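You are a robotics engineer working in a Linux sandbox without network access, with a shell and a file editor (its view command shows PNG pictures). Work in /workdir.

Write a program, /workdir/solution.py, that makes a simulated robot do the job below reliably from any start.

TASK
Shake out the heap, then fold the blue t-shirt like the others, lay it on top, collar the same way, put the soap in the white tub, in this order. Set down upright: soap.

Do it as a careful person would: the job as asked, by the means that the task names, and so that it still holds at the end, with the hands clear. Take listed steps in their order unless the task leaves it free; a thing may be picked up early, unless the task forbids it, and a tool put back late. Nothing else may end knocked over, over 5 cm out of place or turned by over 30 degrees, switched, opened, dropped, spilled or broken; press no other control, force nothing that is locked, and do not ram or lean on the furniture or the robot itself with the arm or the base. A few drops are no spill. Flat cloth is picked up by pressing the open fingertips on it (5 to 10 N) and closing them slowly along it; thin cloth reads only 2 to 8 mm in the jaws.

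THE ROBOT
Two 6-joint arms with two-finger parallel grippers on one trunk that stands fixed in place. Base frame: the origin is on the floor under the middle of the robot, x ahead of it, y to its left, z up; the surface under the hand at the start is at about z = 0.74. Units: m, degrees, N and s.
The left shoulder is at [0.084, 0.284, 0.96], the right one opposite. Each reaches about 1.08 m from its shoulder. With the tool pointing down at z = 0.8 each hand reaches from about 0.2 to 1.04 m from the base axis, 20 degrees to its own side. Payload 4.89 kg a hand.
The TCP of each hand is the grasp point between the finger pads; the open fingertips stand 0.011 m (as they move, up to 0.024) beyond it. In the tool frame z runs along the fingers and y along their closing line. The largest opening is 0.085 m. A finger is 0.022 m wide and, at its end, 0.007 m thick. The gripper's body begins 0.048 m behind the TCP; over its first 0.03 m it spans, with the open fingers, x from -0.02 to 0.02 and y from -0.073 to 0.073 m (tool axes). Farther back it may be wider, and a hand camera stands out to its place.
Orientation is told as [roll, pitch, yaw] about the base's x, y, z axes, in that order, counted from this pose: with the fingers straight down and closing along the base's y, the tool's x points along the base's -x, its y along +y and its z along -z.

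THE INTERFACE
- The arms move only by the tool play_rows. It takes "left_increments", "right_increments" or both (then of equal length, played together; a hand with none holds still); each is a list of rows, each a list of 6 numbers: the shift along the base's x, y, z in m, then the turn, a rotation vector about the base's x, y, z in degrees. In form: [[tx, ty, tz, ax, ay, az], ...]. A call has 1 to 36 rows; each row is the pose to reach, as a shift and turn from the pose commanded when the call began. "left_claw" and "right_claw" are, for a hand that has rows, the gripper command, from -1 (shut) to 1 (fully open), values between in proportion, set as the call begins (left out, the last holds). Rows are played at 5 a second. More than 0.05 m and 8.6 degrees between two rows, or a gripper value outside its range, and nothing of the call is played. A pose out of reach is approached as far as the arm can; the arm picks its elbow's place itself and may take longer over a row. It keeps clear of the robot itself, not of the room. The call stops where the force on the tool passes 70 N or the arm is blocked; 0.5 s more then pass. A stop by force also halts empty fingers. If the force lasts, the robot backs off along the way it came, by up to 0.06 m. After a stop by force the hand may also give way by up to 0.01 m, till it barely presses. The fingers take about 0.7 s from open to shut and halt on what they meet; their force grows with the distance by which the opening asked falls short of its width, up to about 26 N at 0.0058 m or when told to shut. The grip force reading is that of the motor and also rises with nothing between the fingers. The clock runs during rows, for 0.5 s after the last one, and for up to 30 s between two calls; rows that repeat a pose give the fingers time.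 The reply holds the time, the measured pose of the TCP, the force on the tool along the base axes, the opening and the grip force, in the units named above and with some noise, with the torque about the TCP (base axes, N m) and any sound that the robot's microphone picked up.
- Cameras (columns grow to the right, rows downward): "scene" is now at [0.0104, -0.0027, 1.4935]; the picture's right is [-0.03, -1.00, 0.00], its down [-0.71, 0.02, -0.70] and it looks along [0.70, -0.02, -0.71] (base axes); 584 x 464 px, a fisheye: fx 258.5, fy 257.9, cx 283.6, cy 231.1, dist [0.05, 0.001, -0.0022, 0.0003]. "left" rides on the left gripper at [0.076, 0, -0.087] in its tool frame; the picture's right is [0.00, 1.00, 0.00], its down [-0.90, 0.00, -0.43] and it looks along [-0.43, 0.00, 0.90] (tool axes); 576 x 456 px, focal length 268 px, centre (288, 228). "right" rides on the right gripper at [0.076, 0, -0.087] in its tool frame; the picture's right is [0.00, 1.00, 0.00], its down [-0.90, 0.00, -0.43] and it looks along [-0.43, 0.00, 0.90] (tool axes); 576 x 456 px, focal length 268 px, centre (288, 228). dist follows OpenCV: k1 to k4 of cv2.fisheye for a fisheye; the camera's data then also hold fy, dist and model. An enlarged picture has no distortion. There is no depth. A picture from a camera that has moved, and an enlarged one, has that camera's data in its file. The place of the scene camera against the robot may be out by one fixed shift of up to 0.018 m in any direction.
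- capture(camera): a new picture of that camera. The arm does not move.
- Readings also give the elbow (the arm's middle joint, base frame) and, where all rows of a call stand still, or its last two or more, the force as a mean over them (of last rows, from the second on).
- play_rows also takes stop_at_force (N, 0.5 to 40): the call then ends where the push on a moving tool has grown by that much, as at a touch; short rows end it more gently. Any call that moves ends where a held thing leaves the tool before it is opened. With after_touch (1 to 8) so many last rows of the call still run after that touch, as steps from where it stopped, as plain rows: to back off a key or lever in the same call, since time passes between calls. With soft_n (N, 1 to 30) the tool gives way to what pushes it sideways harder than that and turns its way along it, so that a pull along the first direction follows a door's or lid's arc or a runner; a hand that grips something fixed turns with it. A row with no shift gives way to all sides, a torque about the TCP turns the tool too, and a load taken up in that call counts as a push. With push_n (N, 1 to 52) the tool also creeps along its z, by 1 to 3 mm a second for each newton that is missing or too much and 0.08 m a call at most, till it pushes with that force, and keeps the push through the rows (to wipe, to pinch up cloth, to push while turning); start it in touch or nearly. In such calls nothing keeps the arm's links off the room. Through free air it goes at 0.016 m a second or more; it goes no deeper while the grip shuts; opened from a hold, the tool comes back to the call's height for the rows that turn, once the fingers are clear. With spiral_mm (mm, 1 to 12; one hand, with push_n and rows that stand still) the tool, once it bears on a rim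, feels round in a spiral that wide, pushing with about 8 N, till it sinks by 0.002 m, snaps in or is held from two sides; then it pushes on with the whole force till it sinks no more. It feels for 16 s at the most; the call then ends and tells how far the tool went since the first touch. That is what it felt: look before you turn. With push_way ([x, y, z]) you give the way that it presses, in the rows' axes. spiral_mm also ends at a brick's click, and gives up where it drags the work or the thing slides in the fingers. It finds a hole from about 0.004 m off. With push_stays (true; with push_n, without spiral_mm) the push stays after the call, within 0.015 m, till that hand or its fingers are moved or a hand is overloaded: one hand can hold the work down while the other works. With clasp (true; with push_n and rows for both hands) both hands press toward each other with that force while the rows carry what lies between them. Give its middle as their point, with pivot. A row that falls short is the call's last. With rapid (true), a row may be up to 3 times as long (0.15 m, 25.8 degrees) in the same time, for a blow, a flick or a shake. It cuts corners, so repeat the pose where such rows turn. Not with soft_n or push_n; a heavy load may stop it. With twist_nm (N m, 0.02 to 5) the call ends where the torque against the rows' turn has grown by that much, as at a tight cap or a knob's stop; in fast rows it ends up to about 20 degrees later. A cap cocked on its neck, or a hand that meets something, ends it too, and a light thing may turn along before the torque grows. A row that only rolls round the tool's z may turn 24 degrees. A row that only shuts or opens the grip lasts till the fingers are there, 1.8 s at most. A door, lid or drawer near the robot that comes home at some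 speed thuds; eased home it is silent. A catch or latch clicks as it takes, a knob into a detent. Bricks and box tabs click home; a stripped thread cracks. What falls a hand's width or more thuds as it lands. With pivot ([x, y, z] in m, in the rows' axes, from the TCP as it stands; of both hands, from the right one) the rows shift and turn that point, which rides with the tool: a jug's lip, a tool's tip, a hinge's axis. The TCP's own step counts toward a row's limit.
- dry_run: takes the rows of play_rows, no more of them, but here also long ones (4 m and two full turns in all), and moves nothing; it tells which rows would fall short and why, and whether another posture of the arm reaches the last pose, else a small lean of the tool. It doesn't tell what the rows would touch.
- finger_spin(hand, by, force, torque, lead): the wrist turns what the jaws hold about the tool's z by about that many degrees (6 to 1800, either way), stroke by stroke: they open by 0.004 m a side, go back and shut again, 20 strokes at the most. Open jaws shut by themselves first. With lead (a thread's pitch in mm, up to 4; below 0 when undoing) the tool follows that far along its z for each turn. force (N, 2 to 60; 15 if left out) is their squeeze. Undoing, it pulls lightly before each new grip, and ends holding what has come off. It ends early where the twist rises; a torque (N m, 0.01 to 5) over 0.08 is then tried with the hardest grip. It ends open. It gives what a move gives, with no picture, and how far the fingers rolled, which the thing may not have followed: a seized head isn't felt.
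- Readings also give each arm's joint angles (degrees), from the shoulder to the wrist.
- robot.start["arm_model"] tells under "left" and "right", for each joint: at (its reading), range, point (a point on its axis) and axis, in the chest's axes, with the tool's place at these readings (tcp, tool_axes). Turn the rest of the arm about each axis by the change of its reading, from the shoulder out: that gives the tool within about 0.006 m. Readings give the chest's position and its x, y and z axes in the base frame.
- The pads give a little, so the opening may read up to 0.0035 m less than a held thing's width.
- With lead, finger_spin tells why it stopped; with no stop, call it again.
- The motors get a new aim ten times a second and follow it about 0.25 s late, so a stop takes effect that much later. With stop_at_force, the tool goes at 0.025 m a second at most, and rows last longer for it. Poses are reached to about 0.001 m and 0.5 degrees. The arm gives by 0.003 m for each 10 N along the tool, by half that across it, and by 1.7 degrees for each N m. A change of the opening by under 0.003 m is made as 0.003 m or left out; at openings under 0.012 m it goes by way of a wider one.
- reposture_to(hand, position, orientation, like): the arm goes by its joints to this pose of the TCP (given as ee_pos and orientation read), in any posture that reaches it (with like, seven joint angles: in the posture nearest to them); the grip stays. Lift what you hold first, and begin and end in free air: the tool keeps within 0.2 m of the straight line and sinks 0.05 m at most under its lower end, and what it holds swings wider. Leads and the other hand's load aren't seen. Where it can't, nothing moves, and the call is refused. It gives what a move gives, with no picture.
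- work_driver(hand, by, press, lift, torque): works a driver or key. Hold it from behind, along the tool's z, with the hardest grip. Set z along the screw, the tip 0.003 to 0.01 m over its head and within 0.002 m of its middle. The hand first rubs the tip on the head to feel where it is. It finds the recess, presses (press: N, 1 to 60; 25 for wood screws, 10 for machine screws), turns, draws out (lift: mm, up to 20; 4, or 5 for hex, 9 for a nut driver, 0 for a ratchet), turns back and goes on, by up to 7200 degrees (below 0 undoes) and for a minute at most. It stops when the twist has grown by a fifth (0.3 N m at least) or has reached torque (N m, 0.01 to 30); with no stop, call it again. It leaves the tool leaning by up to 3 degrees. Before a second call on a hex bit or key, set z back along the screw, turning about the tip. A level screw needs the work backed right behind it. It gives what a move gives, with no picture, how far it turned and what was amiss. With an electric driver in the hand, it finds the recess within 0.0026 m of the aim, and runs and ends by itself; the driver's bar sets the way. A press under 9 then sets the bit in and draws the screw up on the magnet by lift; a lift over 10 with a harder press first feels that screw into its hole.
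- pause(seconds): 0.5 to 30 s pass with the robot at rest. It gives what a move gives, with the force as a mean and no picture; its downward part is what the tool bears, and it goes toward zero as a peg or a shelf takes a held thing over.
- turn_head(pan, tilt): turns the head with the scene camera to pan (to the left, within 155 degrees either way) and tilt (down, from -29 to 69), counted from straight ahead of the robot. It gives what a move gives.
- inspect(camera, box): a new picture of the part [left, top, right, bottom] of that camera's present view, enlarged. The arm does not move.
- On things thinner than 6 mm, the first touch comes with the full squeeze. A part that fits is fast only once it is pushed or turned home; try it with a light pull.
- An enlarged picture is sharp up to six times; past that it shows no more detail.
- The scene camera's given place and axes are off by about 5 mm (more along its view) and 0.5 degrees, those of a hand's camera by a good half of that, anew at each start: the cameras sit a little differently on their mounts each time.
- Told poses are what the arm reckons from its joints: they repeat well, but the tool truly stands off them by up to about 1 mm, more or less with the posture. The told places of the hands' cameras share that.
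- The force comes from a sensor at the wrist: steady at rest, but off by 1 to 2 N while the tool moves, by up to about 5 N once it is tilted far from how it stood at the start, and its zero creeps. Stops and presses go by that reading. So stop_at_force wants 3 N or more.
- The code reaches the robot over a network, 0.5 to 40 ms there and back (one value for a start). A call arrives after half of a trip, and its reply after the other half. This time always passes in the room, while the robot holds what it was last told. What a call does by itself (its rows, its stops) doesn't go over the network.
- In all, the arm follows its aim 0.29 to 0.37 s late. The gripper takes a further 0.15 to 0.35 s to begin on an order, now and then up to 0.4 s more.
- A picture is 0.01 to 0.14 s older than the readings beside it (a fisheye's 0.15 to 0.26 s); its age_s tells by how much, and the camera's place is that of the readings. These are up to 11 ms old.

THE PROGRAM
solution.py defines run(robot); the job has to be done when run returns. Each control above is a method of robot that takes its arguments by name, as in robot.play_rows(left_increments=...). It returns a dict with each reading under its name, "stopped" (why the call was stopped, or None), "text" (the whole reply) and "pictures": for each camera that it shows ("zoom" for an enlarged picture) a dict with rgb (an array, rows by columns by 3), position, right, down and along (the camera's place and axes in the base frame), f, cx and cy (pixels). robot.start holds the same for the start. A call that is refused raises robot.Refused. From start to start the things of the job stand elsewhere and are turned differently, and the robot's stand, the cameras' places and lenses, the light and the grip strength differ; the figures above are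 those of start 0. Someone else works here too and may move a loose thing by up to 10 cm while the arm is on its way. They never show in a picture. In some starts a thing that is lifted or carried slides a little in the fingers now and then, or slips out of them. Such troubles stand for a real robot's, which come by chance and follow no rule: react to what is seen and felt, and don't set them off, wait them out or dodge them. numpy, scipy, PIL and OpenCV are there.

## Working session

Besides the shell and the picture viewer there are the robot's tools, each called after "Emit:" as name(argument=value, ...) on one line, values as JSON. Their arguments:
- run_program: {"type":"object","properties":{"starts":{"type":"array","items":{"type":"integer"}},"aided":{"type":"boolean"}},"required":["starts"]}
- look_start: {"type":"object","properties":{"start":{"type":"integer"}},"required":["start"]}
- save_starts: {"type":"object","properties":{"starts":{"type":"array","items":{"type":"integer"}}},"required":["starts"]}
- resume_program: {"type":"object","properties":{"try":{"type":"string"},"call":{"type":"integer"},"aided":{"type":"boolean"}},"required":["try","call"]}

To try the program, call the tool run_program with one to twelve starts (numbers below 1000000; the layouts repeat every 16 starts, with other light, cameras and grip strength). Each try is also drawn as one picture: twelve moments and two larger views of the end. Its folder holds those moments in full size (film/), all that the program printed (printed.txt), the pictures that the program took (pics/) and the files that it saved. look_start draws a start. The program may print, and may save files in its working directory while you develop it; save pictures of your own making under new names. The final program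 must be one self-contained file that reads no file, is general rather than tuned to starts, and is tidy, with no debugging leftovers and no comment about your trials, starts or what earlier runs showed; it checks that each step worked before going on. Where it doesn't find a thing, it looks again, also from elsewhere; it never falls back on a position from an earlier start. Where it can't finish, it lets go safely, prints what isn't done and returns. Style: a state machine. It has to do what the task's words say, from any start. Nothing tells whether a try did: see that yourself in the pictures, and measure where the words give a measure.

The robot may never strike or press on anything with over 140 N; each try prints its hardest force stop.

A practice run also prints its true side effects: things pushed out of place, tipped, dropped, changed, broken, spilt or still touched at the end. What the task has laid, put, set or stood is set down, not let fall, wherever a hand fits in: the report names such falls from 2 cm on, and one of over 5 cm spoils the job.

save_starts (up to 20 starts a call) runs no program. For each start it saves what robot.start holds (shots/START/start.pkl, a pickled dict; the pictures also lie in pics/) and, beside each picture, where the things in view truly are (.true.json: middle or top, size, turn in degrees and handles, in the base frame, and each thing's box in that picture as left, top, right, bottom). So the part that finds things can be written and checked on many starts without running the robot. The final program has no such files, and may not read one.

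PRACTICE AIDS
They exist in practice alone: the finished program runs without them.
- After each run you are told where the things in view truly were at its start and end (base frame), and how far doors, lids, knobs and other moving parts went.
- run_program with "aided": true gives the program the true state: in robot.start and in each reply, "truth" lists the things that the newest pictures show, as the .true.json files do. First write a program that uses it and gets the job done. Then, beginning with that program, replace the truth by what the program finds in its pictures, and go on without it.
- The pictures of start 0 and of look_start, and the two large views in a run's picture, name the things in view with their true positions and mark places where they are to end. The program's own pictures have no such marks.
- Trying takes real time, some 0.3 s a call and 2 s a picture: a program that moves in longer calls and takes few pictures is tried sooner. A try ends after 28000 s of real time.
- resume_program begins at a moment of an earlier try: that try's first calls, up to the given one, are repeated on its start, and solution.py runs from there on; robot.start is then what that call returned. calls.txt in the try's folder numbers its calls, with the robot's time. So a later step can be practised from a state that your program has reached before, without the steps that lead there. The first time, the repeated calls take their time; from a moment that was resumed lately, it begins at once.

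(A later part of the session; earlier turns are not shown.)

```bash
cd /workdir; cat dev/core.py; cat dev/exp5.py; cat solution.py
```

```text
import numpy as np, cv2, time, os, re, sys, json, pickle
from scipy.spatial.transform import Rotation
from PIL import Image
HANDS=('left','right'); SIDE={'left':1,'right':-1}; OTHER={'left':'right','right':'left'}
TABLE_Z=0.74; UP=np.array([0,0,1.0]); MAX_OPEN=0.085
def unit(v):
    v=np.asarray(v,float); return v/(np.linalg.norm(v)+1e-12)
def turn(axis,deg): return Rotation.from_rotvec(np.radians(deg)*unit(axis))
def heading(deg): return np.array([np.cos(np.radians(deg)),np.sin(np.radians(deg))])
def angle_of(v): return np.degrees(np.arctan2(v[1],v[0]))
def wrap(a,period=360): return (a+period/2)%period-period/2
def at(xy,height): return np.array([xy[0],xy[1],TABLE_Z+height])
def tip_length(w): return 0.024-0.013*(w/MAX_OPEN)**2.3
def claw(w): return float(np.clip(2*w/MAX_OPEN-1,-1,1))
def project(cam,pts):
    d=np.asarray(pts,float)-np.array(cam['position'])
    x,y,z=(d@np.array(cam[k]) for k in('right','down','along'))
    if cam.get('model')=='fisheye':
        r=np.hypot(x,y)+1e-12; t=np.arctan2(r,z); k=cam['dist']
        t=t*(1+k[0]*t**2+k[1]*t**4+k[2]*t**6+k[3]*t**8)
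        return np.stack([cam['cx']+cam['f']*t*x/r,cam['cy']+cam['fy']*t*y/r],-1)
    z=np.maximum(z,1e-3)
    return np.stack([cam['cx']+cam['f']*x/z,cam['cy']+cam['f']*y/z],-1)
class Plan:
    """top view"""
    def __init__(s,cam,x0,x1,y0,y1,height=0.003,res=0.0015):
        s.x1,s.y1,s.res,s.cam,s.height=x1,y1,res,cam,height
        X,Y=np.meshgrid(np.arange(x1,x0,-res),np.arange(y1,y0,-res),indexing='ij')
        uv=project(cam,np.stack([X,Y,np.full_like(X,TABLE_Z+height)],-1)).astype(np.float32)
        s.rgb=cv2.remap(cam['rgb'],uv[...,0],uv[...,1],cv2.INTER_CUBIC); s.X,s.Y=X,Y
    def xy(s,cr):
        cr=np.asarray(cr,float); return np.stack([s.x1-cr[...,1]*s.res,s.y1-cr[...,0]*s.res],-1)
    def px(s,xy):
        xy=np.asarray(xy,float); return np.stack([(s.y1-xy[...,1])/s.res,(s.x1-xy[...,0])/s.res],-1)
def blue(rgb):
    a=cv2.GaussianBlur(rgb,(0,0),0.8).astype(np.float32)+4; r,g,b=a[...,0],a[...,1],a[...,2]
    return (b>1.45*r)&(b>1.22*g)&(b>22)
def largest(m):
    n,l,st,_=cv2.connectedComponentsWithStats(m.astype(np.uint8))
    if n<2: return np.zeros(m.shape,bool)
    return l==1+st[1:,4].argmax()
def filled(m):
    cs,_=cv2.findContours(m.astype(np.uint8),cv2.RETR_EXTERNAL,cv2.CHAIN_APPROX_NONE)
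    o=np.zeros(m.shape,np.uint8); cv2.drawContours(o,cs,-1,1,-1); return o>0
class Reach:
    def __init__(s,m,chest):
        p=np.array(m['point'])+chest; n=unit(m['axis'][1]); flat=lambda v:np.linalg.norm(v-(v@n)*n)
        s.base=p[0]; s.length=flat(p[3]-p[1])+flat(p[4]-p[3]); s.offset=(p[5]-p[0])@n
        z=np.array(m['tool_axes'][2]); d=np.array(m['tcp'])+chest-p[5]; s.tool=d@z; s.link=np.linalg.norm(d-s.tool*z)
    def slack(s,tcp,rot):
        z=rot.apply(-UP); w=tcp-s.tool*z-s.base
        pan=np.arctan2(w[1],w[0])-np.arcsin(np.clip(s.offset/np.hypot(*w[:2]),-1,1))
        n=np.array([-np.sin(pan),np.cos(pan),0]); c=w+s.link*unit(np.cross(n,z))
        return s.length-np.linalg.norm(c-(c@n)*n)
class Body:
    def __init__(s,robot):
        s.robot=robot; s.now=dict(robot.start); s.truth=robot.start.get('truth'); s.n=0; s.verbose=True
        model=robot.start['arm_model']; s.reach={h:Reach(model[h],np.array([0,0,0.96])) for h in HANDS}
        s.cams={}
        if 'left_ee_pos' not in s.now: s.call('pause',seconds=0.5)
    def call(s,name,**k):
        t=time.time(); r=getattr(s.robot,name)(**k); s.n+=1
        s.now.update(r); s.truth=r.get('truth') or s.truth
        s.short=any('out of reach' in k or 'short' in k for k in r)
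        extra=[l for l in r['text'].split('\n') if not l.startswith(('left_','right_','chest','head','time_s','left joints','right joints'))]
        if name in('play_rows','pause'):
            print('#%d t%.1f r%.0f'%(s.n,s.now['time_s'],time.time()-t),*[f"{h[0]}{s.now[h+'_ee_pos']}{s.now[h+'_orientation']} F{s.now[h+'_wrist_force']} o{s.now[h+'_opening']} g{s.now[h+'_grip_force']}".replace(', ',',') for h in HANDS if h+'_increments' in k],*extra)
        return r
    def tcp(s,h): return np.array(s.now[h+'_ee_pos'])
    def rot(s,h): return Rotation.from_euler('xyz',s.now[h+'_orientation'],degrees=True)
    def opening(s,h): return s.now[h+'_opening']
    def tip(s,h): return s.tcp(h)+s.rot(h).apply(-UP)*tip_length(s.opening(h))
    def pose(s,h,tip,yaw,width=0.0,level=False,lean=None):
        """pose with fingertips at tip; leans as little as the reach asks"""
        tip=np.asarray(tip,float); base=turn(UP,yaw)
        if lean is not None: base=lean*base
        out=unit(np.r_[(tip-s.reach[h].base)[:2],0]); axis=np.cross(out,UP)
        if level:
            c=base.apply([0,1,0]); axis=c*np.sign(c@axis)
        best=None
        for tilt in range(0,46 if level else 71,3):
            rot=turn(axis,tilt)*base; tcp=tip-rot.apply(-UP)*tip_length(width); sl=s.reach[h].slack(tcp,rot)
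            if best is None or sl>best[0]: best=(sl,tcp,rot)
            if sl>0.012: break
        return best[1:]
    def fit(s,h,tcp,rot):
        """the same fingertip place, with the tool leaning outward as far as the reach asks"""
        reach=s.reach[h]
        if reach.slack(tcp,rot)>0.01: return tcp,rot
        tip=tcp-0.022*rot.apply(UP); axis=np.cross(unit(np.r_[(tip-reach.base)[:2],0]),UP); best=None
        for tilt in range(1,90):
            r=turn(axis,tilt)*rot; p=tip+0.022*r.apply(UP); sl=reach.slack(p,r)
            if best is None or sl>best[0]: best=(sl,p,r)
            if sl>0.01: break
        return best[1:]
    def move(s,paths,widths={},speed=0.25,hold=0,**opts):
        legs={h:[(s.tcp(h),s.rot(h))]+list(p) for h,p in paths.items()}
        count=max(len(l) for l in legs.values())
        for l in legs.values(): l+=[l[-1]]*(count-len(l))
        speeds=np.broadcast_to(speed,count-1); rows={h:[l[0]] for h,l in legs.items()}
        def between(A,B,v):
            step=v/5*0.999; ang=8.5*max(1,step/0.05)
            d={h:(B[h][0]-A[h][0],(B[h][1]*A[h][1].inv()).as_rotvec(degrees=True)) for h in A}
            n=max(1,max(int(np.ceil(max(np.linalg.norm(a)/step,np.linalg.norm(b)/ang))) for a,b in d.values()))
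            return [{h:(A[h][0]+a*k/n,Rotation.from_rotvec(b*k/n,degrees=True)*A[h][1]) for h,(a,b) in d.items()} for k in range(1,n+1)]
        for i,v in enumerate(speeds):
            for row in between({h:l[i] for h,l in legs.items()},{h:l[i+1] for h,l in legs.items()},v):
                for sub in between({h:rows[h][-1] for h in rows},{h:s.fit(h,*row[h]) for h in rows},max(v,0.25) if v<=0.25 else min(0.75,v*1.2)):
                    for h in rows: rows[h].append(sub[h])
        for h in rows: rows[h]=rows[h][1:]+[rows[h][-1]]*hold
        if max(speeds)>0.2501: opts['rapid']=True
        origin={h:l[0] for h,l in legs.items()}; total=len(next(iter(rows.values())))
        for i in range(0,total,36):
            a=dict(opts)
            for h in rows:
                p0,r0=origin[h]; part=rows[h][i:i+36]; origin[h]=part[-1]
                a[h+'_increments']=[[*map(float,p-p0),*map(float,(r*r0.inv()).as_rotvec(degrees=True))] for p,r in part]
                if i==0 and h in widths: a[h+'_claw']=claw(widths[h])
            r=s.call('play_rows',**a)
            if r['stopped'] or s.short: return False
        return True
    def still(s,hands,rows,width=None,**opts):
        a={h+'_increments':[[0.0]*6]*rows for h in hands}
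        if width is not None: a.update({h+'_claw':claw(width) for h in hands})
        return s.call('play_rows',**a,**opts)
    def capture(s,c):
        s.cams[c]=s.call('capture',camera=c)['pictures'][c]; return s.cams[c]
    def enlarge(s,c,pts):
        cam=s.capture(c); H,W=cam['rgb'].shape[:2]; uv=project(cam,pts)
        lo=np.clip(uv.min(0),0,[W-20,H-20]); hi=np.clip(uv.max(0),lo+20,[W,H])
        return s.call('inspect',camera=c,box=[int(v) for v in(*lo,*hi)])['pictures']['zoom']
    def thing(s,name):
        for t in s.truth or []:
            if t['name']==name: return t
def quiet(): sys.stdout=open('log.txt','w',buffering=1)
def startno(): return int(re.search(r'start(\d+)',os.getcwd()).group(1))
def load(path):
    c=json.load(open(path[:-4]+'.json')); c['rgb']=np.array(Image.open(path).convert('RGB')); return c
from body import *
YAW={'left':-90,'right':90}
class W:
    def __init__(s,robot,E=None,yc=None): s.b=Body(robot); s.k=0; s.E=E; s.yc=yc
    def park(s,h): return pose([s.E+0.2,s.yc+SIDE[h]*0.36],0.35,YAW[h])
    def raised(s,h,z=0.14): p=s.b.pose(h); p[2]=max(p[2],z); return p
    def look(s,tag='',h='left'):
        o=OTHER[h]; s.b.move({h:[s.raised(h),pose([s.E+0.18,s.yc+SIDE[h]*0.07],0.46,YAW[h])],o:[s.raised(o),s.park(o)]},{k:MAX_OPEN for k in HANDS},speed=0.6,hold=1)
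        return s.snap(tag,h)
    def snap(s,tag,h='left',height=0.004):
        b=s.b; cam=b.enlarge(h,[at([s.E+dx,s.yc+dy],0) for dx in(-0.03,0.6) for dy in(-0.28,0.28)])
        pl=Plan(cam,s.E-0.06,s.E+0.66,s.yc-0.33,s.yc+0.33,height); s.k+=1
        s.t=t=b.thing('blue t-shirt'); print('look',s.k,tag,t and (t['own_corners'],t['neck'],t['lies_open'],t['top_z']))
        Image.fromarray(pl.rgb).save('v%02d_%s.png'%(s.k,tag)); pickle.dump(dict(cam=cam,E=s.E,yc=s.yc,truth=t,hand=h),open('v%02d_%s.pkl'%(s.k,tag),'wb'))
        pl.mask=filled(largest(blue(pl.rgb))); pl.pts=np.stack([pl.X[pl.mask],pl.Y[pl.mask]],-1)
        cs,_=cv2.findContours(pl.mask.astype(np.uint8),cv2.RETR_EXTERNAL,cv2.CHAIN_APPROX_NONE); pl.edge=pl.xy(max(cs,key=len)[:,0])
        return pl
    def view(s,tag,c,dx=0.27,dy=0.27,z=(0,)):
        cam=s.b.enlarge('scene',[at(np.array(c)+[a,e],k) for a in(-dx,dx) for e in(-dy,dy) for k in z]); s.k+=1; Image.fromarray(cam['rgb']).save('v%02d_%s.png'%(s.k,tag))
        t=s.b.thing('blue t-shirt'); print('view',s.k,tag,t and (t['own_corners'],t['neck'],t['lies_open'],t['top_z']))
    def pinch_pose(s,h,xy,inward,pref,scoop=0):
        arm=s.b.arms[h]; yaw=pref+wrap(angle_of(inward)-90-pref,180); best=None
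        for d in range(-60,61,5):
            c=heading(yaw+d+90); c*=np.sign(c@inward); a=heading(yaw+d); a*=np.sign(a@(xy-arm.base[:2]))
            for tilt in range(0,40,2):
                p=pose(xy,0.02,yaw+d,tilt*a+scoop*c)
                if arm.slack(p)>0.012:
                    if best is None or abs(d)+0.9*tilt<best[0]: best=(abs(d)+0.9*tilt,p)
                    break
        return best[1]
    def pinch(s,spec,w=0.04,force=7,scoop=0,above=0.008):
        b=s.b; P={}
        for h,(xy,inw,pref) in spec.items():
            p=s.pinch_pose(h,xy,inw,pref,scoop); z=above+tip_length(w)-TIP+0.5*w*np.sin(np.radians(scoop))+0.011*np.sin(np.radians(np.hypot(*p[4:])))
            P[h]=[np.r_[p[:2],k,p[3:]] for k in(0.08,0.08,z)]
        b.move(P,{h:w for h in spec},speed=[0.6,0.6,0.2])
        b.still(spec,3,push_n=force); b.still(spec,1,0.0,push_n=force)
        return {h:b.pose(h) for h in spec}
    def pair(s,keys,w,**k):
        return s.b.move({h:[pose([x,s.yc+SIDE[h]*w/2],z,YAW[h],(l,0)) for x,z,l in keys] for h in HANDS},**k)
def run(robot):
    quiet(); s=W(robot,0.5,0.045); b=s.b; E=s.E; pl=s.snap('start'); nk=np.array(s.t['neck'][:2]); sh={}
    for h in HANDS:
        e=pl.edge[(pl.edge[:,1]-nk[1])*SIDE[h]>0]; e=e[np.abs(np.linalg.norm(e-nk,axis=1)-0.115).argmin()]
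        sh[h]=e+0.012*unit(pl.pts[np.linalg.norm(pl.pts-e,axis=1)<0.03].mean(0)-e)
    s.pinch({h:(sh[h],np.array([-1.0,0]),YAW[h]) for h in HANDS}); w=np.linalg.norm(sh['left']-sh['right'])
    s.pair([(E+0.4,0.12,25),(E+0.3,0.35,30),(E+0.3,0.5,45)],w-0.005,speed=0.35)
    s.pair([(E+0.3,0.5,45)],w+0.05,stop_at_force=3); w=b.pose('left')[1]-b.pose('right')[1]-0.006; print('w',w)
    C=(E+0.26,s.yc); end=[(E+0.10,0.07,45),(E+0.05,0.02,45)]
    s.pair([(E+0.53,0.49,65),(E+0.53,0.44,62),(E+0.48,0.38,55)]+end,w,speed=0.25); s.view('static',C)
    for tag,keys,sp in(('A',[(E+0.39,0.5,45),(E+0.29,0.4,45),(E+0.2,0.29,45),(E+0.14,0.16,45)],0.75),
                       ('B',[(E+0.39,0.48,45),(E+0.37,0.34,45),(E+0.30,0.22,45),(E+0.2,0.12,45)],0.75),
                       ('C',[(E+0.39,0.46,45),(E+0.25,0.43,45),(E+0.2,0.29,45),(E+0.17,0.15,45)],0.75)):
        s.pair([(E+0.1,0.3,45),(E-0.05,0.5,45)],w,speed=0.4,hold=4)
        s.pair(keys+end,w,speed=[sp]*len(keys)+[0.25,0.2]); s.view(tag,C)
import sys; sys.path.insert(0,'/workdir/dev')
from exp6 import run
```

```bash
cd /workdir; cat dev/exp1.py dev/exp2.py dev/exp3.py; cat /tmp/cross.py
```

```text
from core import *
YAW={'left':-90,'right':90}
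class X:
    def __init__(s,robot):
        s.b=Body(robot); s.k=0
    def layout(s):
        b=s.b; b.capture('scene')
        p=b.thing('folded red t-shirt') or b.thing('folded white t-shirt'); tub=b.thing('white tub')
        a=np.radians(tub['yaw']); ty=tub['centre'][1]+0.15*abs(np.sin(a))+0.115*abs(np.cos(a))-0.01
        s.yc=((p['centre'][1]-0.12 if p else ty+0.5)+ty)/2; print('E',s.E,'yc',s.yc)
    def park(s,h,z=0.35): return s.b.pose(h,at([s.E+0.2,s.yc+SIDE[h]*0.36],z),YAW[h],MAX_OPEN)
    def look(s,h='left',tag='',other=True):
        b=s.b; o=OTHER[h]
        rise=lambda h:(b.tcp(h)+UP*max(0,0.9-b.tcp(h)[2]),b.rot(h))
        P={h:[rise(h),b.pose(h,at([s.E+0.18,s.yc+SIDE[h]*0.07],0.47),YAW[h],MAX_OPEN)]}
        if other: P[o]=[rise(o),s.park(o)]
        b.move(P,{k:MAX_OPEN for k in P},speed=0.5,hold=1)
        return s.snap(h,tag)
    def snap(s,h,tag):
        b=s.b
        cam=b.enlarge(h,[at([s.E+dx,s.yc+dy],0) for dx in(-0.03,0.6) for dy in(-0.28,0.28)])
        pl=Plan(cam,s.E-0.06,s.E+0.66,s.yc-0.33,s.yc+0.33); s.k+=1
        t=b.thing('blue t-shirt'); print('look',s.k,tag,t and (t['own_corners'],t['neck'],t['lies_open']))
        Image.fromarray(pl.rgb).save('v%02d_%s.png'%(s.k,tag))
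        pickle.dump(dict(cam=cam,E=s.E,yc=s.yc,truth=t,hand=h),open('v%02d_%s.pkl'%(s.k,tag),'wb'))
        pl.mask=filled(largest(blue(pl.rgb))); s.t=t
        return pl
    def pinch(s,spec,w=0.045,force=7,above=0.009):
        b=s.b
        P={h:[b.pose(h,at(xy,z),yaw,w,level=True) for z in(0.07,0.07,above)] for h,(xy,yaw) in spec.items()}
        b.move(P,{h:w for h in spec},speed=[0.5,0.5,0.15])
        b.still(spec,3,push_n=force); b.still(spec,1,0.0,push_n=force)
    def near_yaw(s,h,close_dir,pref=None):
        pref=YAW[h]/2 if pref is None else pref
        return pref+wrap(close_dir-90-pref,180)
    def hang(s,h,shake=False):
        b=s.b; x=s.E+0.16; y=s.yc-SIDE[h]*0.08; yaw=YAW[h]/2
        top=b.pose(h,at([x,y],0.6),yaw)
        b.move({h:[(b.tcp(h)+UP*0.12,b.rot(h)),top],OTHER[h]:[(b.tcp(OTHER[h])+UP*0.05,b.rot(OTHER[h])),s.park(OTHER[h])]},speed=0.35)
        if shake:
            low=(top[0]-UP*0.1,top[1]); b.move({h:[low,low,top,top]*2},speed=0.6,hold=2)
        else: b.still([h],2)
        cam=b.enlarge('scene',[at([x,y+dy],z) for dy in(-0.15,0.15) for z in(-0.03,0.6)])
        m=largest(cv2.morphologyEx(blue(cam['rgb']).astype(np.uint8),cv2.MORPH_OPEN,np.ones((3,3))))
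        zs=np.arange(-0.05,0.6,0.005); ys=np.arange(-0.12,0.12,0.003); Z,Y=np.meshgrid(zs,ys,indexing='ij')
        uv=project(cam,np.stack([np.full_like(Z,x),y+Y,TABLE_Z+Z],-1)).astype(np.float32)
        hit=cv2.remap(m.astype(np.uint8),uv[...,0],uv[...,1],cv2.INTER_NEAREST).sum(1)>1
        L=0.6-zs[hit].min() if hit.any() else 0
        t=b.thing('blue t-shirt'); print('hang length',L,t and (t['own_corners'],t['neck']))
        return min(L,0.57)
    def trail(s,h,L):
        b=s.b; x=s.E+0.16; o=OTHER[h]; sd=SIDE[h]; yaw=YAW[h]/2
        eye=b.pose(o,at([x,s.yc-sd*0.2],0.3),YAW[o],MAX_OPEN)
        b.move({h:[b.pose(h,at([x,s.yc-sd*0.08],L+0.01),yaw),b.pose(h,at([x,s.yc+sd*0.08],max(L-0.17,0.08)),yaw),b.pose(h,at([x,s.yc+sd*0.2],max(L-0.25,0.08)),yaw)],o:[s.park(o),s.park(o),eye]},{o:MAX_OPEN},speed=0.25,hold=1)
        pl=s.snap(o,'trail'); pts=np.stack([pl.X[pl.mask],pl.Y[pl.mask]],-1)
        d=np.linalg.norm(pts-b.tip(h)[:2],axis=1); d[(pts[:,1]-s.yc)*sd>0.12]=0; tip=pts[d.argmax()]
        near=pts[np.linalg.norm(pts-tip,axis=1)<0.04]; inward=unit(near.mean(0)-tip)
        print('tip',tip,inward)
        return tip+0.02*inward,angle_of(inward)+90
    def both(s,x,w,z): return {h:s.b.pose(h,at([x,s.yc+SIDE[h]*w/2],z),s.yaw[h]) for h in HANDS}
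    def path2(s,pts,**k):
        ps=[s.both(*p) for p in pts]; return s.b.move({h:[p[h] for p in ps] for h in HANDS},**k)
    def shake2(s,x,w,z):
        s.path2([(x,w,z+dz) for dz in(0.1,0.1,0,0)*2],speed=0.6,hold=2)
    def release(s,hands,w=0.05):
        s.b.still(hands,1,w)
def run(robot):
    quiet(); s=X(robot); b=s.b; n=startno(); t0=time.time(); E=None
    t=b.thing('blue t-shirt'); s.E=E=round((t['centre'][0]-0.255)/0.05)*0.05
    b.call('turn_head',pan=5,tilt=40); s.yc=t['centre'][1]; pl=s.look(tag='heap'); s.layout()
    pts=np.stack([pl.X[pl.mask],pl.Y[pl.mask]],-1); c=pts.mean(0)
    a=heading(n*67); d=pts[np.argmax((pts-c)@a)]; u=unit(c-d)
    s.pinch({'left':(d+0.022*u,s.near_yaw('left',angle_of(u)+90))},above=0.02)
    h='left'
    for it in range(4):
        L=s.hang(h,shake=it==0); o=OTHER[h]
        if L<0.1: return
        p,cd=s.trail(h,L); s.pinch({o:(p,s.near_yaw(o,cd))})
        if L>0.48: break
        s.release([h]); h=o
    s.yaw={k:YAW[k]/2 for k in HANDS}
    w=L-0.11
    b.move({o:[(b.tcp(o)+UP*0.1,b.rot(o))]})
    s.path2([(E+0.1,w,0.42)],speed=0.3); s.shake2(E+0.1,w,0.42); b.capture('scene')
    s.path2([(E+0.06,w,0.36),(E+0.3,w,0.1),(E+0.38,min(w,0.4),0.05)]); s.release(HANDS)
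    pl=s.look(tag='diag')
    f=(0.42,0.55,0.7)[n%3]
    for k in range(2):
        c=np.array(s.t['own_corners'])[:,:2]; nk=np.array(s.t['neck'][:2])
        cs,_=cv2.findContours(pl.mask.astype(np.uint8),cv2.RETR_EXTERNAL,cv2.CHAIN_APPROX_NONE); edge=pl.xy(max(cs,key=len)[:,0])
        pts=np.stack([pl.X[pl.mask],pl.Y[pl.mask]],-1); sh=[]
        for i in(2,3):
            g=nk+f*(c[i]-nk); e=edge[np.linalg.norm(edge-g,axis=1).argmin()]
            sh.append(e+0.012*unit(pts[np.linalg.norm(pts-e,axis=1)<0.03].mean(0)-e))
        sh.sort(key=lambda p:-p[1]); v=sh[0]-sh[1]; w=np.linalg.norm(v); print('shoulders',sh,w)
        if w<0.16: break
        a=angle_of(v)-90
        s.pinch({h:(p,YAW[h]+a) for h,p in zip(HANDS,sh)},w=0.04); b.capture('left'); b.capture('right')
        s.yaw=dict(YAW)
        b.move({h:[(b.tcp(h)+UP*0.1,b.rot(h))] for h in HANDS})
        s.path2([(E+0.1,w-0.01,0.48)],speed=0.3); s.shake2(E+0.1,w-0.01,0.48)
        s.path2([(E+0.1,w+0.06,0.48)],stop_at_force=4); w=b.tip('left')[1]-b.tip('right')[1]-0.004; print('width',w)
        b.enlarge('scene',[at([E+0.1,s.yc+dy],z) for dy in(-0.25,0.25) for z in(0,0.55)])
        if (n//3+k)%2: s.path2([(E-0.04,w,0.47),(E-0.04,w,0.3),(E+0.15,w,0.12),(E+0.44,w,0.05),(E+0.44,w,0.012)]); tag='edge'
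        else: s.path2([(E+0.03,w,0.46),(E+0.12,w,0.37),(E+0.42,w,0.09),(E+0.47,w,0.012)]); tag='touch'
        s.release(HANDS); pl=s.look(tag=tag)
    print('end',time.time()-t0)
from exp1 import *
def perp(u): return np.array([-u[1],u[0]])
class Y(X):
    def outline(s,pl):
        cs,_=cv2.findContours(pl.mask.astype(np.uint8),cv2.RETR_EXTERNAL,cv2.CHAIN_APPROX_NONE); return pl.xy(max(cs,key=len)[:,0])
    def points(s,pl): return np.stack([pl.X[pl.mask],pl.Y[pl.mask]],-1)
    def level_yaw(s,h,xy,yaw):
        "nearest yaw at which the level pinch is in reach"
        for d in sorted(range(-90,91,5),key=abs):
            p,r=s.b.pose(h,at(xy,0.07),yaw+d,0.04,level=True)
            if s.b.reach[h].slack(p,r)>0.012 and r.apply(UP)[2]>np.cos(np.radians(28)): return yaw+d
        return yaw
    def grab(s,spec,w=0.04,force=7):
        spec={h:(p,s.level_yaw(h,p,y)) for h,(p,y) in spec.items()}; print('grab',spec)
        s.pinch(spec,w=w,force=force); s.yaw.update({h:y for h,(p,y) in spec.items()})
    def side_view(s,tag,pts):
        c=s.b.enlarge('scene',pts); s.k+=1; Image.fromarray(c['rgb']).save('v%02d_%s.png'%(s.k,tag))
    def hand_view(s,h,tag):
        c=s.b.capture(h); s.k+=1; Image.fromarray(c['rgb']).save('v%02d_%s.png'%(s.k,tag))
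    def arc(s,h,a,b,height,lean=0,end=0.012,yaw=None):
        d=unit(np.r_[b-a,0]); ax=np.cross(d,UP); out=[]
        for t in np.linspace(0,1,7)[1:]:
            f=(1-np.cos(np.pi*t))/2; f=0.5*f+0.5*t
            y=s.yaw[h] if yaw is None else s.yaw[h]+(yaw-s.yaw[h])*t
            out.append(s.b.pose(h,at(a+(b-a)*f,height*np.sin(np.pi*t)+end*t),y,lean=turn(ax,-lean*t)))
        return out
    def up(s,h,z=0.08): return (s.b.tcp(h)+UP*z,s.b.rot(h))
def relay(s,pl):
    b=s.b; E=s.E; nk=np.array(s.t['neck'][:2]); edge=s.outline(pl); pts=s.points(pl); sh={}
    for h in HANDS:
        e=edge[(edge[:,1]-nk[1])*SIDE[h]>0]; e=e[np.abs(np.linalg.norm(e-nk,axis=1)-0.115).argmin()]
        sh[h]=e+0.012*unit(pts[np.linalg.norm(pts-e,axis=1)<0.03].mean(0)-e)
    s.grab({h:(sh[h],YAW[h]) for h in HANDS}); w=np.linalg.norm(sh['left']-sh['right'])
    b.move({h:[s.up(h)] for h in HANDS})
    s.path2([(E+0.0,w-0.01,0.48)],speed=0.3); s.shake2(E+0.0,w-0.01,0.48)
    s.path2([(E+0.0,w+0.06,0.48)],stop_at_force=3); w=b.tip('left')[1]-b.tip('right')[1]-0.008; print('width',w)
    s.side_view('hang',[at([E,s.yc+dy],z) for dy in(-0.25,0.25) for z in(0,0.55)])
    s.path2([(E-0.04,w,0.47),(E-0.04,w,0.3),(E+0.15,w,0.12),(E+0.44,w,0.04),(E+0.445,w,0.008)])
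    s.release(HANDS); return s.look(tag='flat')
def frame(s):
    c=np.array(s.t['own_corners'])[:,:2]; nk=np.array(s.t['neck'][:2]); O=c[:2].mean(0); u=unit(nk-O); v=perp(u)
    hem=sorted(c[:2],key=lambda p:-p[1]); tip=sorted(c[2:],key=lambda p:-p[1])
    return O,u,v,dict(zip(HANDS,hem)),dict(zip(HANDS,tip))
def sleeves(s,pl,half=0.1025):
    b=s.b; O,u,v,hem,tip=frame(s); pts=s.points(pl); spec={}; goal={}
    for h in HANDS:
        sd=SIDE[h]; near=pts[np.linalg.norm(pts-tip[h],axis=1)<0.05]; inw=unit(near.mean(0)-tip[h])
        spec[h]=(tip[h]+0.022*inw,s.near_yaw(h,angle_of(v),0))
        goal[h]=O+0.345*u+sd*(2*half-0.257+0.035)*v
    s.grab(spec)
    for h in HANDS:
        b.move({h:s.arc(h,spec[h][0],goal[h],0.09,lean=20,yaw=angle_of(u))},speed=0.2)
        s.side_view('sleeve_'+h,[at(O+a*u+c*v,0) for a in(0,0.5) for c in(-0.25,0.25)])
        s.release([h],0.03); b.move({h:[s.up(h),s.park(h)]},speed=0.5)
    pl=s.look(tag='sleeves')
    spec={h:(hem[h]+0.022*u-SIDE[h]*0.012*v,s.near_yaw(h,angle_of(v),0)) for h in HANDS}
    s.grab(spec,w=0.035)
    b.move({h:s.arc(h,spec[h][0],O+0.022*u+SIDE[h]*(2*half-0.157+0.022)*v,0.035,lean=0) for h in HANDS},speed=0.15)
    s.side_view('hems',[at(O+a*u+c*v,0) for a in(0,0.5) for c in(-0.25,0.25)])
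    s.release(HANDS,0.025); return s.look(tag='strip'),O,u,v
def halve(s,pl,O,u,v):
    b=s.b; pts=s.points(pl); U=(pts-O)@u; V=(pts-O)@v; spec={}; goal={}
    print('strip',[(a,V[abs(U-a)<0.005].min().round(3),V[abs(U-a)<0.005].max().round(3)) for a in(0.03,0.1,0.2,0.3,0.4)],U.min(),U.max())
    for h in HANDS:
        c=SIDE[h]*0.08; top=U[abs(V-c)<0.004].max()-0.018
        spec[h]=(O+top*u+c*v,YAW[h]+angle_of(u)); goal[h]=O+(U.max()-top+0.012)*u+c*v
    s.grab(spec)
    b.move({h:s.arc(h,spec[h][0],goal[h],0.15,lean=0,end=0.018) for h in HANDS},speed=0.2)
    s.side_view('half',[at(O+a*u+c*v,0) for a in(0,0.5) for c in(-0.25,0.25)])
    s.release(HANDS,0.03); return s.look(tag='packet')
def transfer(s,pl,O,u,v,pile):
    b=s.b; h='left'; pts=s.points(pl); U=(pts-O)@u; V=(pts-O)@v
    c=(V.min()+V.max())/2; near=U[abs(V-c)<0.01].min(); L=U.max()-near; print('packet',L,V.max()-V.min())
    p=O+(near+0.02)*u+c*v; s.grab({h:(p,90+angle_of(u))},w=0.06,force=9)
    y0=s.yaw[h]; a=heading(pile['yaw']+90); P=np.array(pile['centre'][:2]); y1=angle_of(a)-90
    b.move({h:[b.pose(h,at(p+0.03*u,0.1),y0),b.pose(h,at(p+0.12*u,L-0.02),y0),b.pose(h,at(p+0.18*u,L+0.07),y0)]},speed=0.15)
    s.side_view('lifted',[at(p+0.18*u+[0,d],z) for d in(-0.17,0.17) for z in(0,0.35)])
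    n=P-0.122*a
    b.move({h:[b.pose(h,at((p+0.18*u+n)/2,L+0.07),(y0+y1)/2),b.pose(h,at(n+0.01*a,L+0.06),y1)]},speed=0.15,hold=3)
    s.side_view('over',[at(n+[0,d],z) for d in(-0.17,0.17) for z in(0,0.35)])
    R=L-0.03
    b.move({h:[b.pose(h,at(n+d*a,0.045+z),y1) for d,z in((0.02,R-0.01),(0.07,R-0.045),(R-0.05,0.065),(R,0.018))]},speed=0.12)
    s.release([h],0.04)
    b.move({h:[s.up(h),b.pose(h,at(P+[0,-0.03],0.36),-90,MAX_OPEN)]},{h:MAX_OPEN},speed=0.4,hold=2)
    s.hand_view(h,'pile'); print(b.thing('blue t-shirt'))
def run(robot):
    quiet(); s=Y(robot); b=s.b; s.E=0.5; s.yc=0.045; s.yaw=dict(YAW)
    pile=dict(centre=[0.68,0.43],yaw=-88)
    b.capture('left'); pile=b.thing('folded red t-shirt') or pile; print(pile)
    pl=s.snap('left','start'); pile=b.thing('folded red t-shirt') or pile; print(pile)
    pl=relay(s,pl); pl,O,u,v=sleeves(s,pl); pl=halve(s,pl,O,u,v); transfer(s,pl,O,u,v,pile)
from exp2 import *
class Z(Y):
    def nip(s,spec,w=0.04,force=7,scoop=0):
        "spec: hand -> (xy, inward direction, preferred yaw)"
        b=s.b; P={}
        for h,(xy,inw,pref) in spec.items():
            y=s.level_yaw(h,xy,s.near_yaw(h,angle_of(inw),pref)); s.yaw[h]=y
            lean=turn(np.cross(np.r_[inw,0],UP),scoop) if scoop else None
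            P[h]=[b.pose(h,at(xy,z),y,w,level=True,lean=lean) for z in(0.08,0.08,0.008+0.5*w*np.sin(np.radians(scoop)))]
        b.move(P,{h:w for h in spec},speed=[0.5,0.5,0.2])
        b.still(spec,3,push_n=force); b.still(spec,1,0.0,push_n=force)
    def comb(s,dirs,w=0.03,far=0.03):
        b=s.b; s.release(list(dirs),w)
        b.move({h:[(b.tcp(h)+np.r_[d*far,0.006],b.rot(h)),(b.tcp(h)+np.r_[d*(far+0.02),0.08],b.rot(h))] for h,d in dirs.items()},speed=[0.1,0.25])
    def width(s,pl,O,u,v,us):
        pts=s.points(pl); U=(pts-O)@u; V=(pts-O)@v
        print('widths',[(a,float(V[abs(U-a)<0.005].min().round(3)),float(V[abs(U-a)<0.005].max().round(3))) for a in us if (abs(U-a)<0.005).any()],U.min(),U.max(),s.t['top_z'])
def side(s,pl,h,F,half=0.106):
    b=s.b; O,u,v=F[:3]; _,_,_,hem,tip=frame(s); pts=s.points(pl); o=OTHER[h]; sd=SIDE[h]
    inw=unit(pts[np.linalg.norm(pts-tip[h],axis=1)<0.05].mean(0)-tip[h])
    P={h:tip[h]+0.022*inw,o:hem[h]+0.022*u-sd*0.012*v}
    s.nip({k:(p,-sd*v,0) for k,p in P.items()},w=0.036)
    mirror=lambda p:p-2*((p-O)@v-sd*half)*v
    b.move({h:s.arc(h,P[h],mirror(P[h]),0.06,lean=30,end=0.014),o:s.arc(o,P[o],mirror(P[o]),0.028,lean=30,end=0.012)},{k:0 for k in HANDS},speed=0.15,hold=1)
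    s.side_view('side_'+h,[at(O+a*u+c*v,0) for a in(0,0.5) for c in(-0.25,0.25)])
    s.comb({k:-sd*v for k in HANDS},w=0.025)
    pl=s.look(tag='side_'+h); s.width(pl,O,u,v,(0.02,0.1,0.2,0.3,0.4)); return pl
def halve(s,pl,F):
    b=s.b; O,u,v=F[:3]; pts=s.points(pl); U=(pts-O)@u; V=(pts-O)@v; P={}
    line=(np.percentile(U,0.3)+U.max())/2+0.004
    for h in HANDS:
        c=SIDE[h]*0.078; P[h]=O+(U[abs(V-c)<0.004].max()-0.016)*u+c*v
    s.nip({h:(P[h],-u,YAW[h]) for h in HANDS})
    mirror=lambda p:p-2*((p-O)@u-line+0.006)*u
    b.move({h:s.arc(h,P[h],mirror(P[h]),0.13,lean=40,end=0.022,yaw=YAW[h]+angle_of(u)) for h in HANDS},{k:0 for k in HANDS},speed=0.2,hold=1)
    s.side_view('half',[at(O+a*u+c*v,0) for a in(0,0.5) for c in(-0.25,0.25)])
    s.comb({k:-u for k in HANDS},w=0.025)
    pl=s.look(tag='packet'); s.width(pl,O,u,v,(0.02,0.06,0.1,0.15,0.2)); return pl
def grip_sides(s,pl,a,hands,back=0.04):
    "a: towards the open end; hands: (hand on the left of a, hand on its right)"
    pts=s.points(pl); n=perp(a); A=pts@a; N=pts@n; end=np.percentile(A,99.5); L=end-np.percentile(A,0.5); band=abs(A-(end-back))<0.011; spec={}
    for h,sg in zip(hands,(1,-1)):
        e=(N[band]*sg).max(); spec[h]=((end-back)*a+sg*(e-0.017)*n,-sg*n,s.pref[h])
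    s.nip(spec,w=0.05,force=9,scoop=10); s.sg=dict(zip(hands,(1,-1)))
    s.span=np.linalg.norm(spec['left'][0]-spec['right'][0]); s.a0=angle_of(a); s.y0=dict(s.yaw)
    return (spec['left'][0]+spec['right'][0])/2,L-back
def hold(s,c,ang,z,lean=25):
    n=heading(ang+90)
    return {h:s.b.pose(h,at(c+sg*n*(s.span/2+0.003),z),s.y0[h]+ang-s.a0,lean=turn(np.cross(np.r_[-sg*n,0],UP),lean)) for h,sg in s.sg.items()}
def go(s,keys,**k):
    ps=[hold(s,*p) for p in keys]; return s.b.move({h:[p[h] for p in ps] for h in HANDS},{h:0 for h in HANDS},**k)
def lay(fold,ang,R,z0):
    a=heading(ang)
    return [(fold+d*a,ang,z0+z) for d,z in((0.0,R+0.03),(0.01,R),(0.06,R-0.03),(R-0.06,0.075),(R-0.015,0.035),(R,0.02))]
def spread(s,ang):
    n=heading(ang+90); s.comb({h:sg*n for h,sg in s.sg.items()},w=0.035,far=0.03)
def run(robot):
    quiet(); s=Z(robot); b=s.b; s.E=E=0.5; s.yc=0.045; s.yaw=dict(YAW)
    pl=s.snap('left','start'); F=frame(s); O,u,v=F[:3]
    for h in HANDS: pl=side(s,pl,h,F)
    pl=halve(s,pl,F)
    s.pref={'left':0,'right':0}
    c,R=grip_sides(s,pl,-u,('right','left')); a0=s.a0; mid=np.array([E+0.17,s.yc])
    go(s,[(c+0.02*u,a0,0.06),(c+0.1*u,a0,R-0.04),(c+0.14*u,a0,R+0.05)],speed=0.15,hold=1)
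    s.side_view('lifted',[at(c+0.14*u+[0,d],z) for d in(-0.17,0.17) for z in(0,0.35)])
    a1=a0+wrap(90-a0); fold=mid-0.12*heading(a1)
    go(s,[(mid,(a0+a1)/2,R+0.05)]+lay(fold,a1,R,0),speed=0.15); spread(s,a1)
    pl=s.look(tag='turned'); print(s.t['top_z'])
    s.pref={'left':90,'right':90}
    c,R=grip_sides(s,pl,heading(90),('left','right')); d=-heading(90)
    go(s,[(c+0.02*d,90,0.06),(c+0.1*d,90,R-0.04),(c+0.14*d,90,R+0.09)],speed=0.15)
    P=np.array([0.677,0.43]); a2=7; fold=P-0.122*heading(a2)
    go(s,[(np.array([E+0.08,s.yc+0.1]),30,R+0.09),(fold,a2,R+0.09)],speed=0.15,hold=2)
    s.side_view('over',[at(fold+[0,d],z) for d in(-0.17,0.17) for z in(0,0.35)])
    go(s,lay(fold,a2,R,0.045),speed=0.12); s.side_view('laid',[at(P+[e,d],0.1) for d in(-0.2,0.2) for e in(-0.17,0.17)]); spread(s,a2)
    h='left'; b.move({h:[s.up(h),b.pose(h,at(P+[0,0.02],0.36),-90,MAX_OPEN)],'right':[s.up('right'),s.park('right')]},{h:MAX_OPEN},speed=0.4,hold=2)
    s.side_view('end',[at(P+[e,d],0.05) for d in(-0.17,0.17) for e in(-0.17,0.17)])
    cam=b.enlarge(h,[at(P+[e,d],0.05) for d in(-0.17,0.17) for e in(-0.17,0.17)]); Image.fromarray(cam['rgb']).save('v99_pile.png'); print(b.thing('blue t-shirt'))
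import sys; sys.path.insert(0,'/workdir/dev')
from body import *
A=arms()
def G(c,z,th,L,R,half=0.09):
    n=heading(th); P={'left':pose(np.array(c)+half*n,z,0,L),'right':pose(np.array(c)-half*n,z,0,R)}
    return gap(A,{h:A[h].fit(P[h]) for h in HANDS})
locs=[(E,yc) for E in(0.35,0.5) for yc in(0.0,0.1,0.2)]
print('pinch')
for a in(0,15,25,35):
    print(a,*['b%d:%s'%(b,[int(1000*G((E+0.05,yc),0,-90,(-a,8),(b,-8))) for E,yc in locs]) for b in(30,40,50)])
print('air')
for dx in(0.05,0.14):
  for z in(0.1,0.25):
    for L,R in(((-25,8),(40,-8)),((-25,8),(40,15)),((-35,0),(40,10)),((-25,-15),(45,20)),((-15,0),(55,10))):
        print(dx,z,L,R,[min(int(1000*G((E+dx,yc),z,th,L,R)) for E,yc in locs) for th in(-90,-70,-45,-20,0,30,60,90)])
```

```bash
cd /workdir; cat dev/mont.py dev/rows.py; ls runs/009_start0 runs/006_start0 runs/012_start4; python3 dev/mont.py dev/v/m.png 5 360 runs/009_start*/v*diag.png
```

```text
import sys,numpy as np,glob
from PIL import Image,ImageDraw
# mont.py out cols width files...
out,cols,w=sys.argv[1],int(sys.argv[2]),int(sys.argv[3]); fs=sys.argv[4:]
ims=[Image.open(f).convert('RGB') for f in fs]
ims=[i.resize((w,int(i.height*w/i.width)),Image.LANCZOS) for i in ims]
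h=max(i.height for i in ims); rows=(len(ims)+cols-1)//cols
M=Image.new('RGB',(w*cols,h*rows))
for k,(i,f) in enumerate(zip(ims,fs)):
    ImageDraw.Draw(i).text((3,3),f.split('/')[-1][:-4],fill=(255,255,0))
    M.paste(i,(k%cols*w,k//cols*h))
M.save(out)
import sys,glob,os
from PIL import Image,ImageDraw
# rows.py run width pattern [starts...] : one row per start
run,w,pat=sys.argv[1],int(sys.argv[2]),sys.argv[3]
ds=[f'/workdir/runs/{run}_start{s}' for s in sys.argv[4:]] or sorted(glob.glob(f'/workdir/runs/{run}_*'),key=lambda d:int(d.split('start')[1]))
rows=[[f for f in sorted(glob.glob(d+'/'+pat)) if 'heap' not in f] for d in ds]
M=Image.new('RGB',(w*max(map(len,rows)),w*len(rows)))
for r,(d,fs) in enumerate(zip(ds,rows)):
    for c,f in enumerate(fs):
        i=Image.open(f).convert('RGB'); i.thumbnail((w,w),Image.LANCZOS); ImageDraw.Draw(i).text((2,2),d.split('start')[1]+' '+os.path.basename(f)[:-4],fill=(255,255,0)); M.paste(i,(c*w,r*w))
M.save('/workdir/dev/v/m.png')
runs/006_start0:
calls.txt
film
film.png
log.txt
pics
printed.txt
solution.py
t1.png
t2.png
t3.png
t4.png
t5.png

runs/009_start0:
calls.txt
film
film.png
log.txt
pics
printed.txt
solution.py
v01_heap.pkl
v01_heap.png
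v02_trail.pkl
v02_trail.png
v03_trail.pkl
v03_trail.png
v04_diag.pkl
v04_diag.png

runs/012_start4:
calls.txt
film
film.png
log.txt
pics
printed.txt
solution.py
v02_side_left.png
v03_side_left.pkl
v03_side_left.png
v04_side_right.png
v05_side_right.pkl
v05_side_right.png
v06_half.png
v07_packet.pkl
v07_packet.png
v08_lifted.png
v09_turned.pkl
v09_turned.png
v10_over.png
v11_laid.png
v12_end.png
v99_pile.png
```

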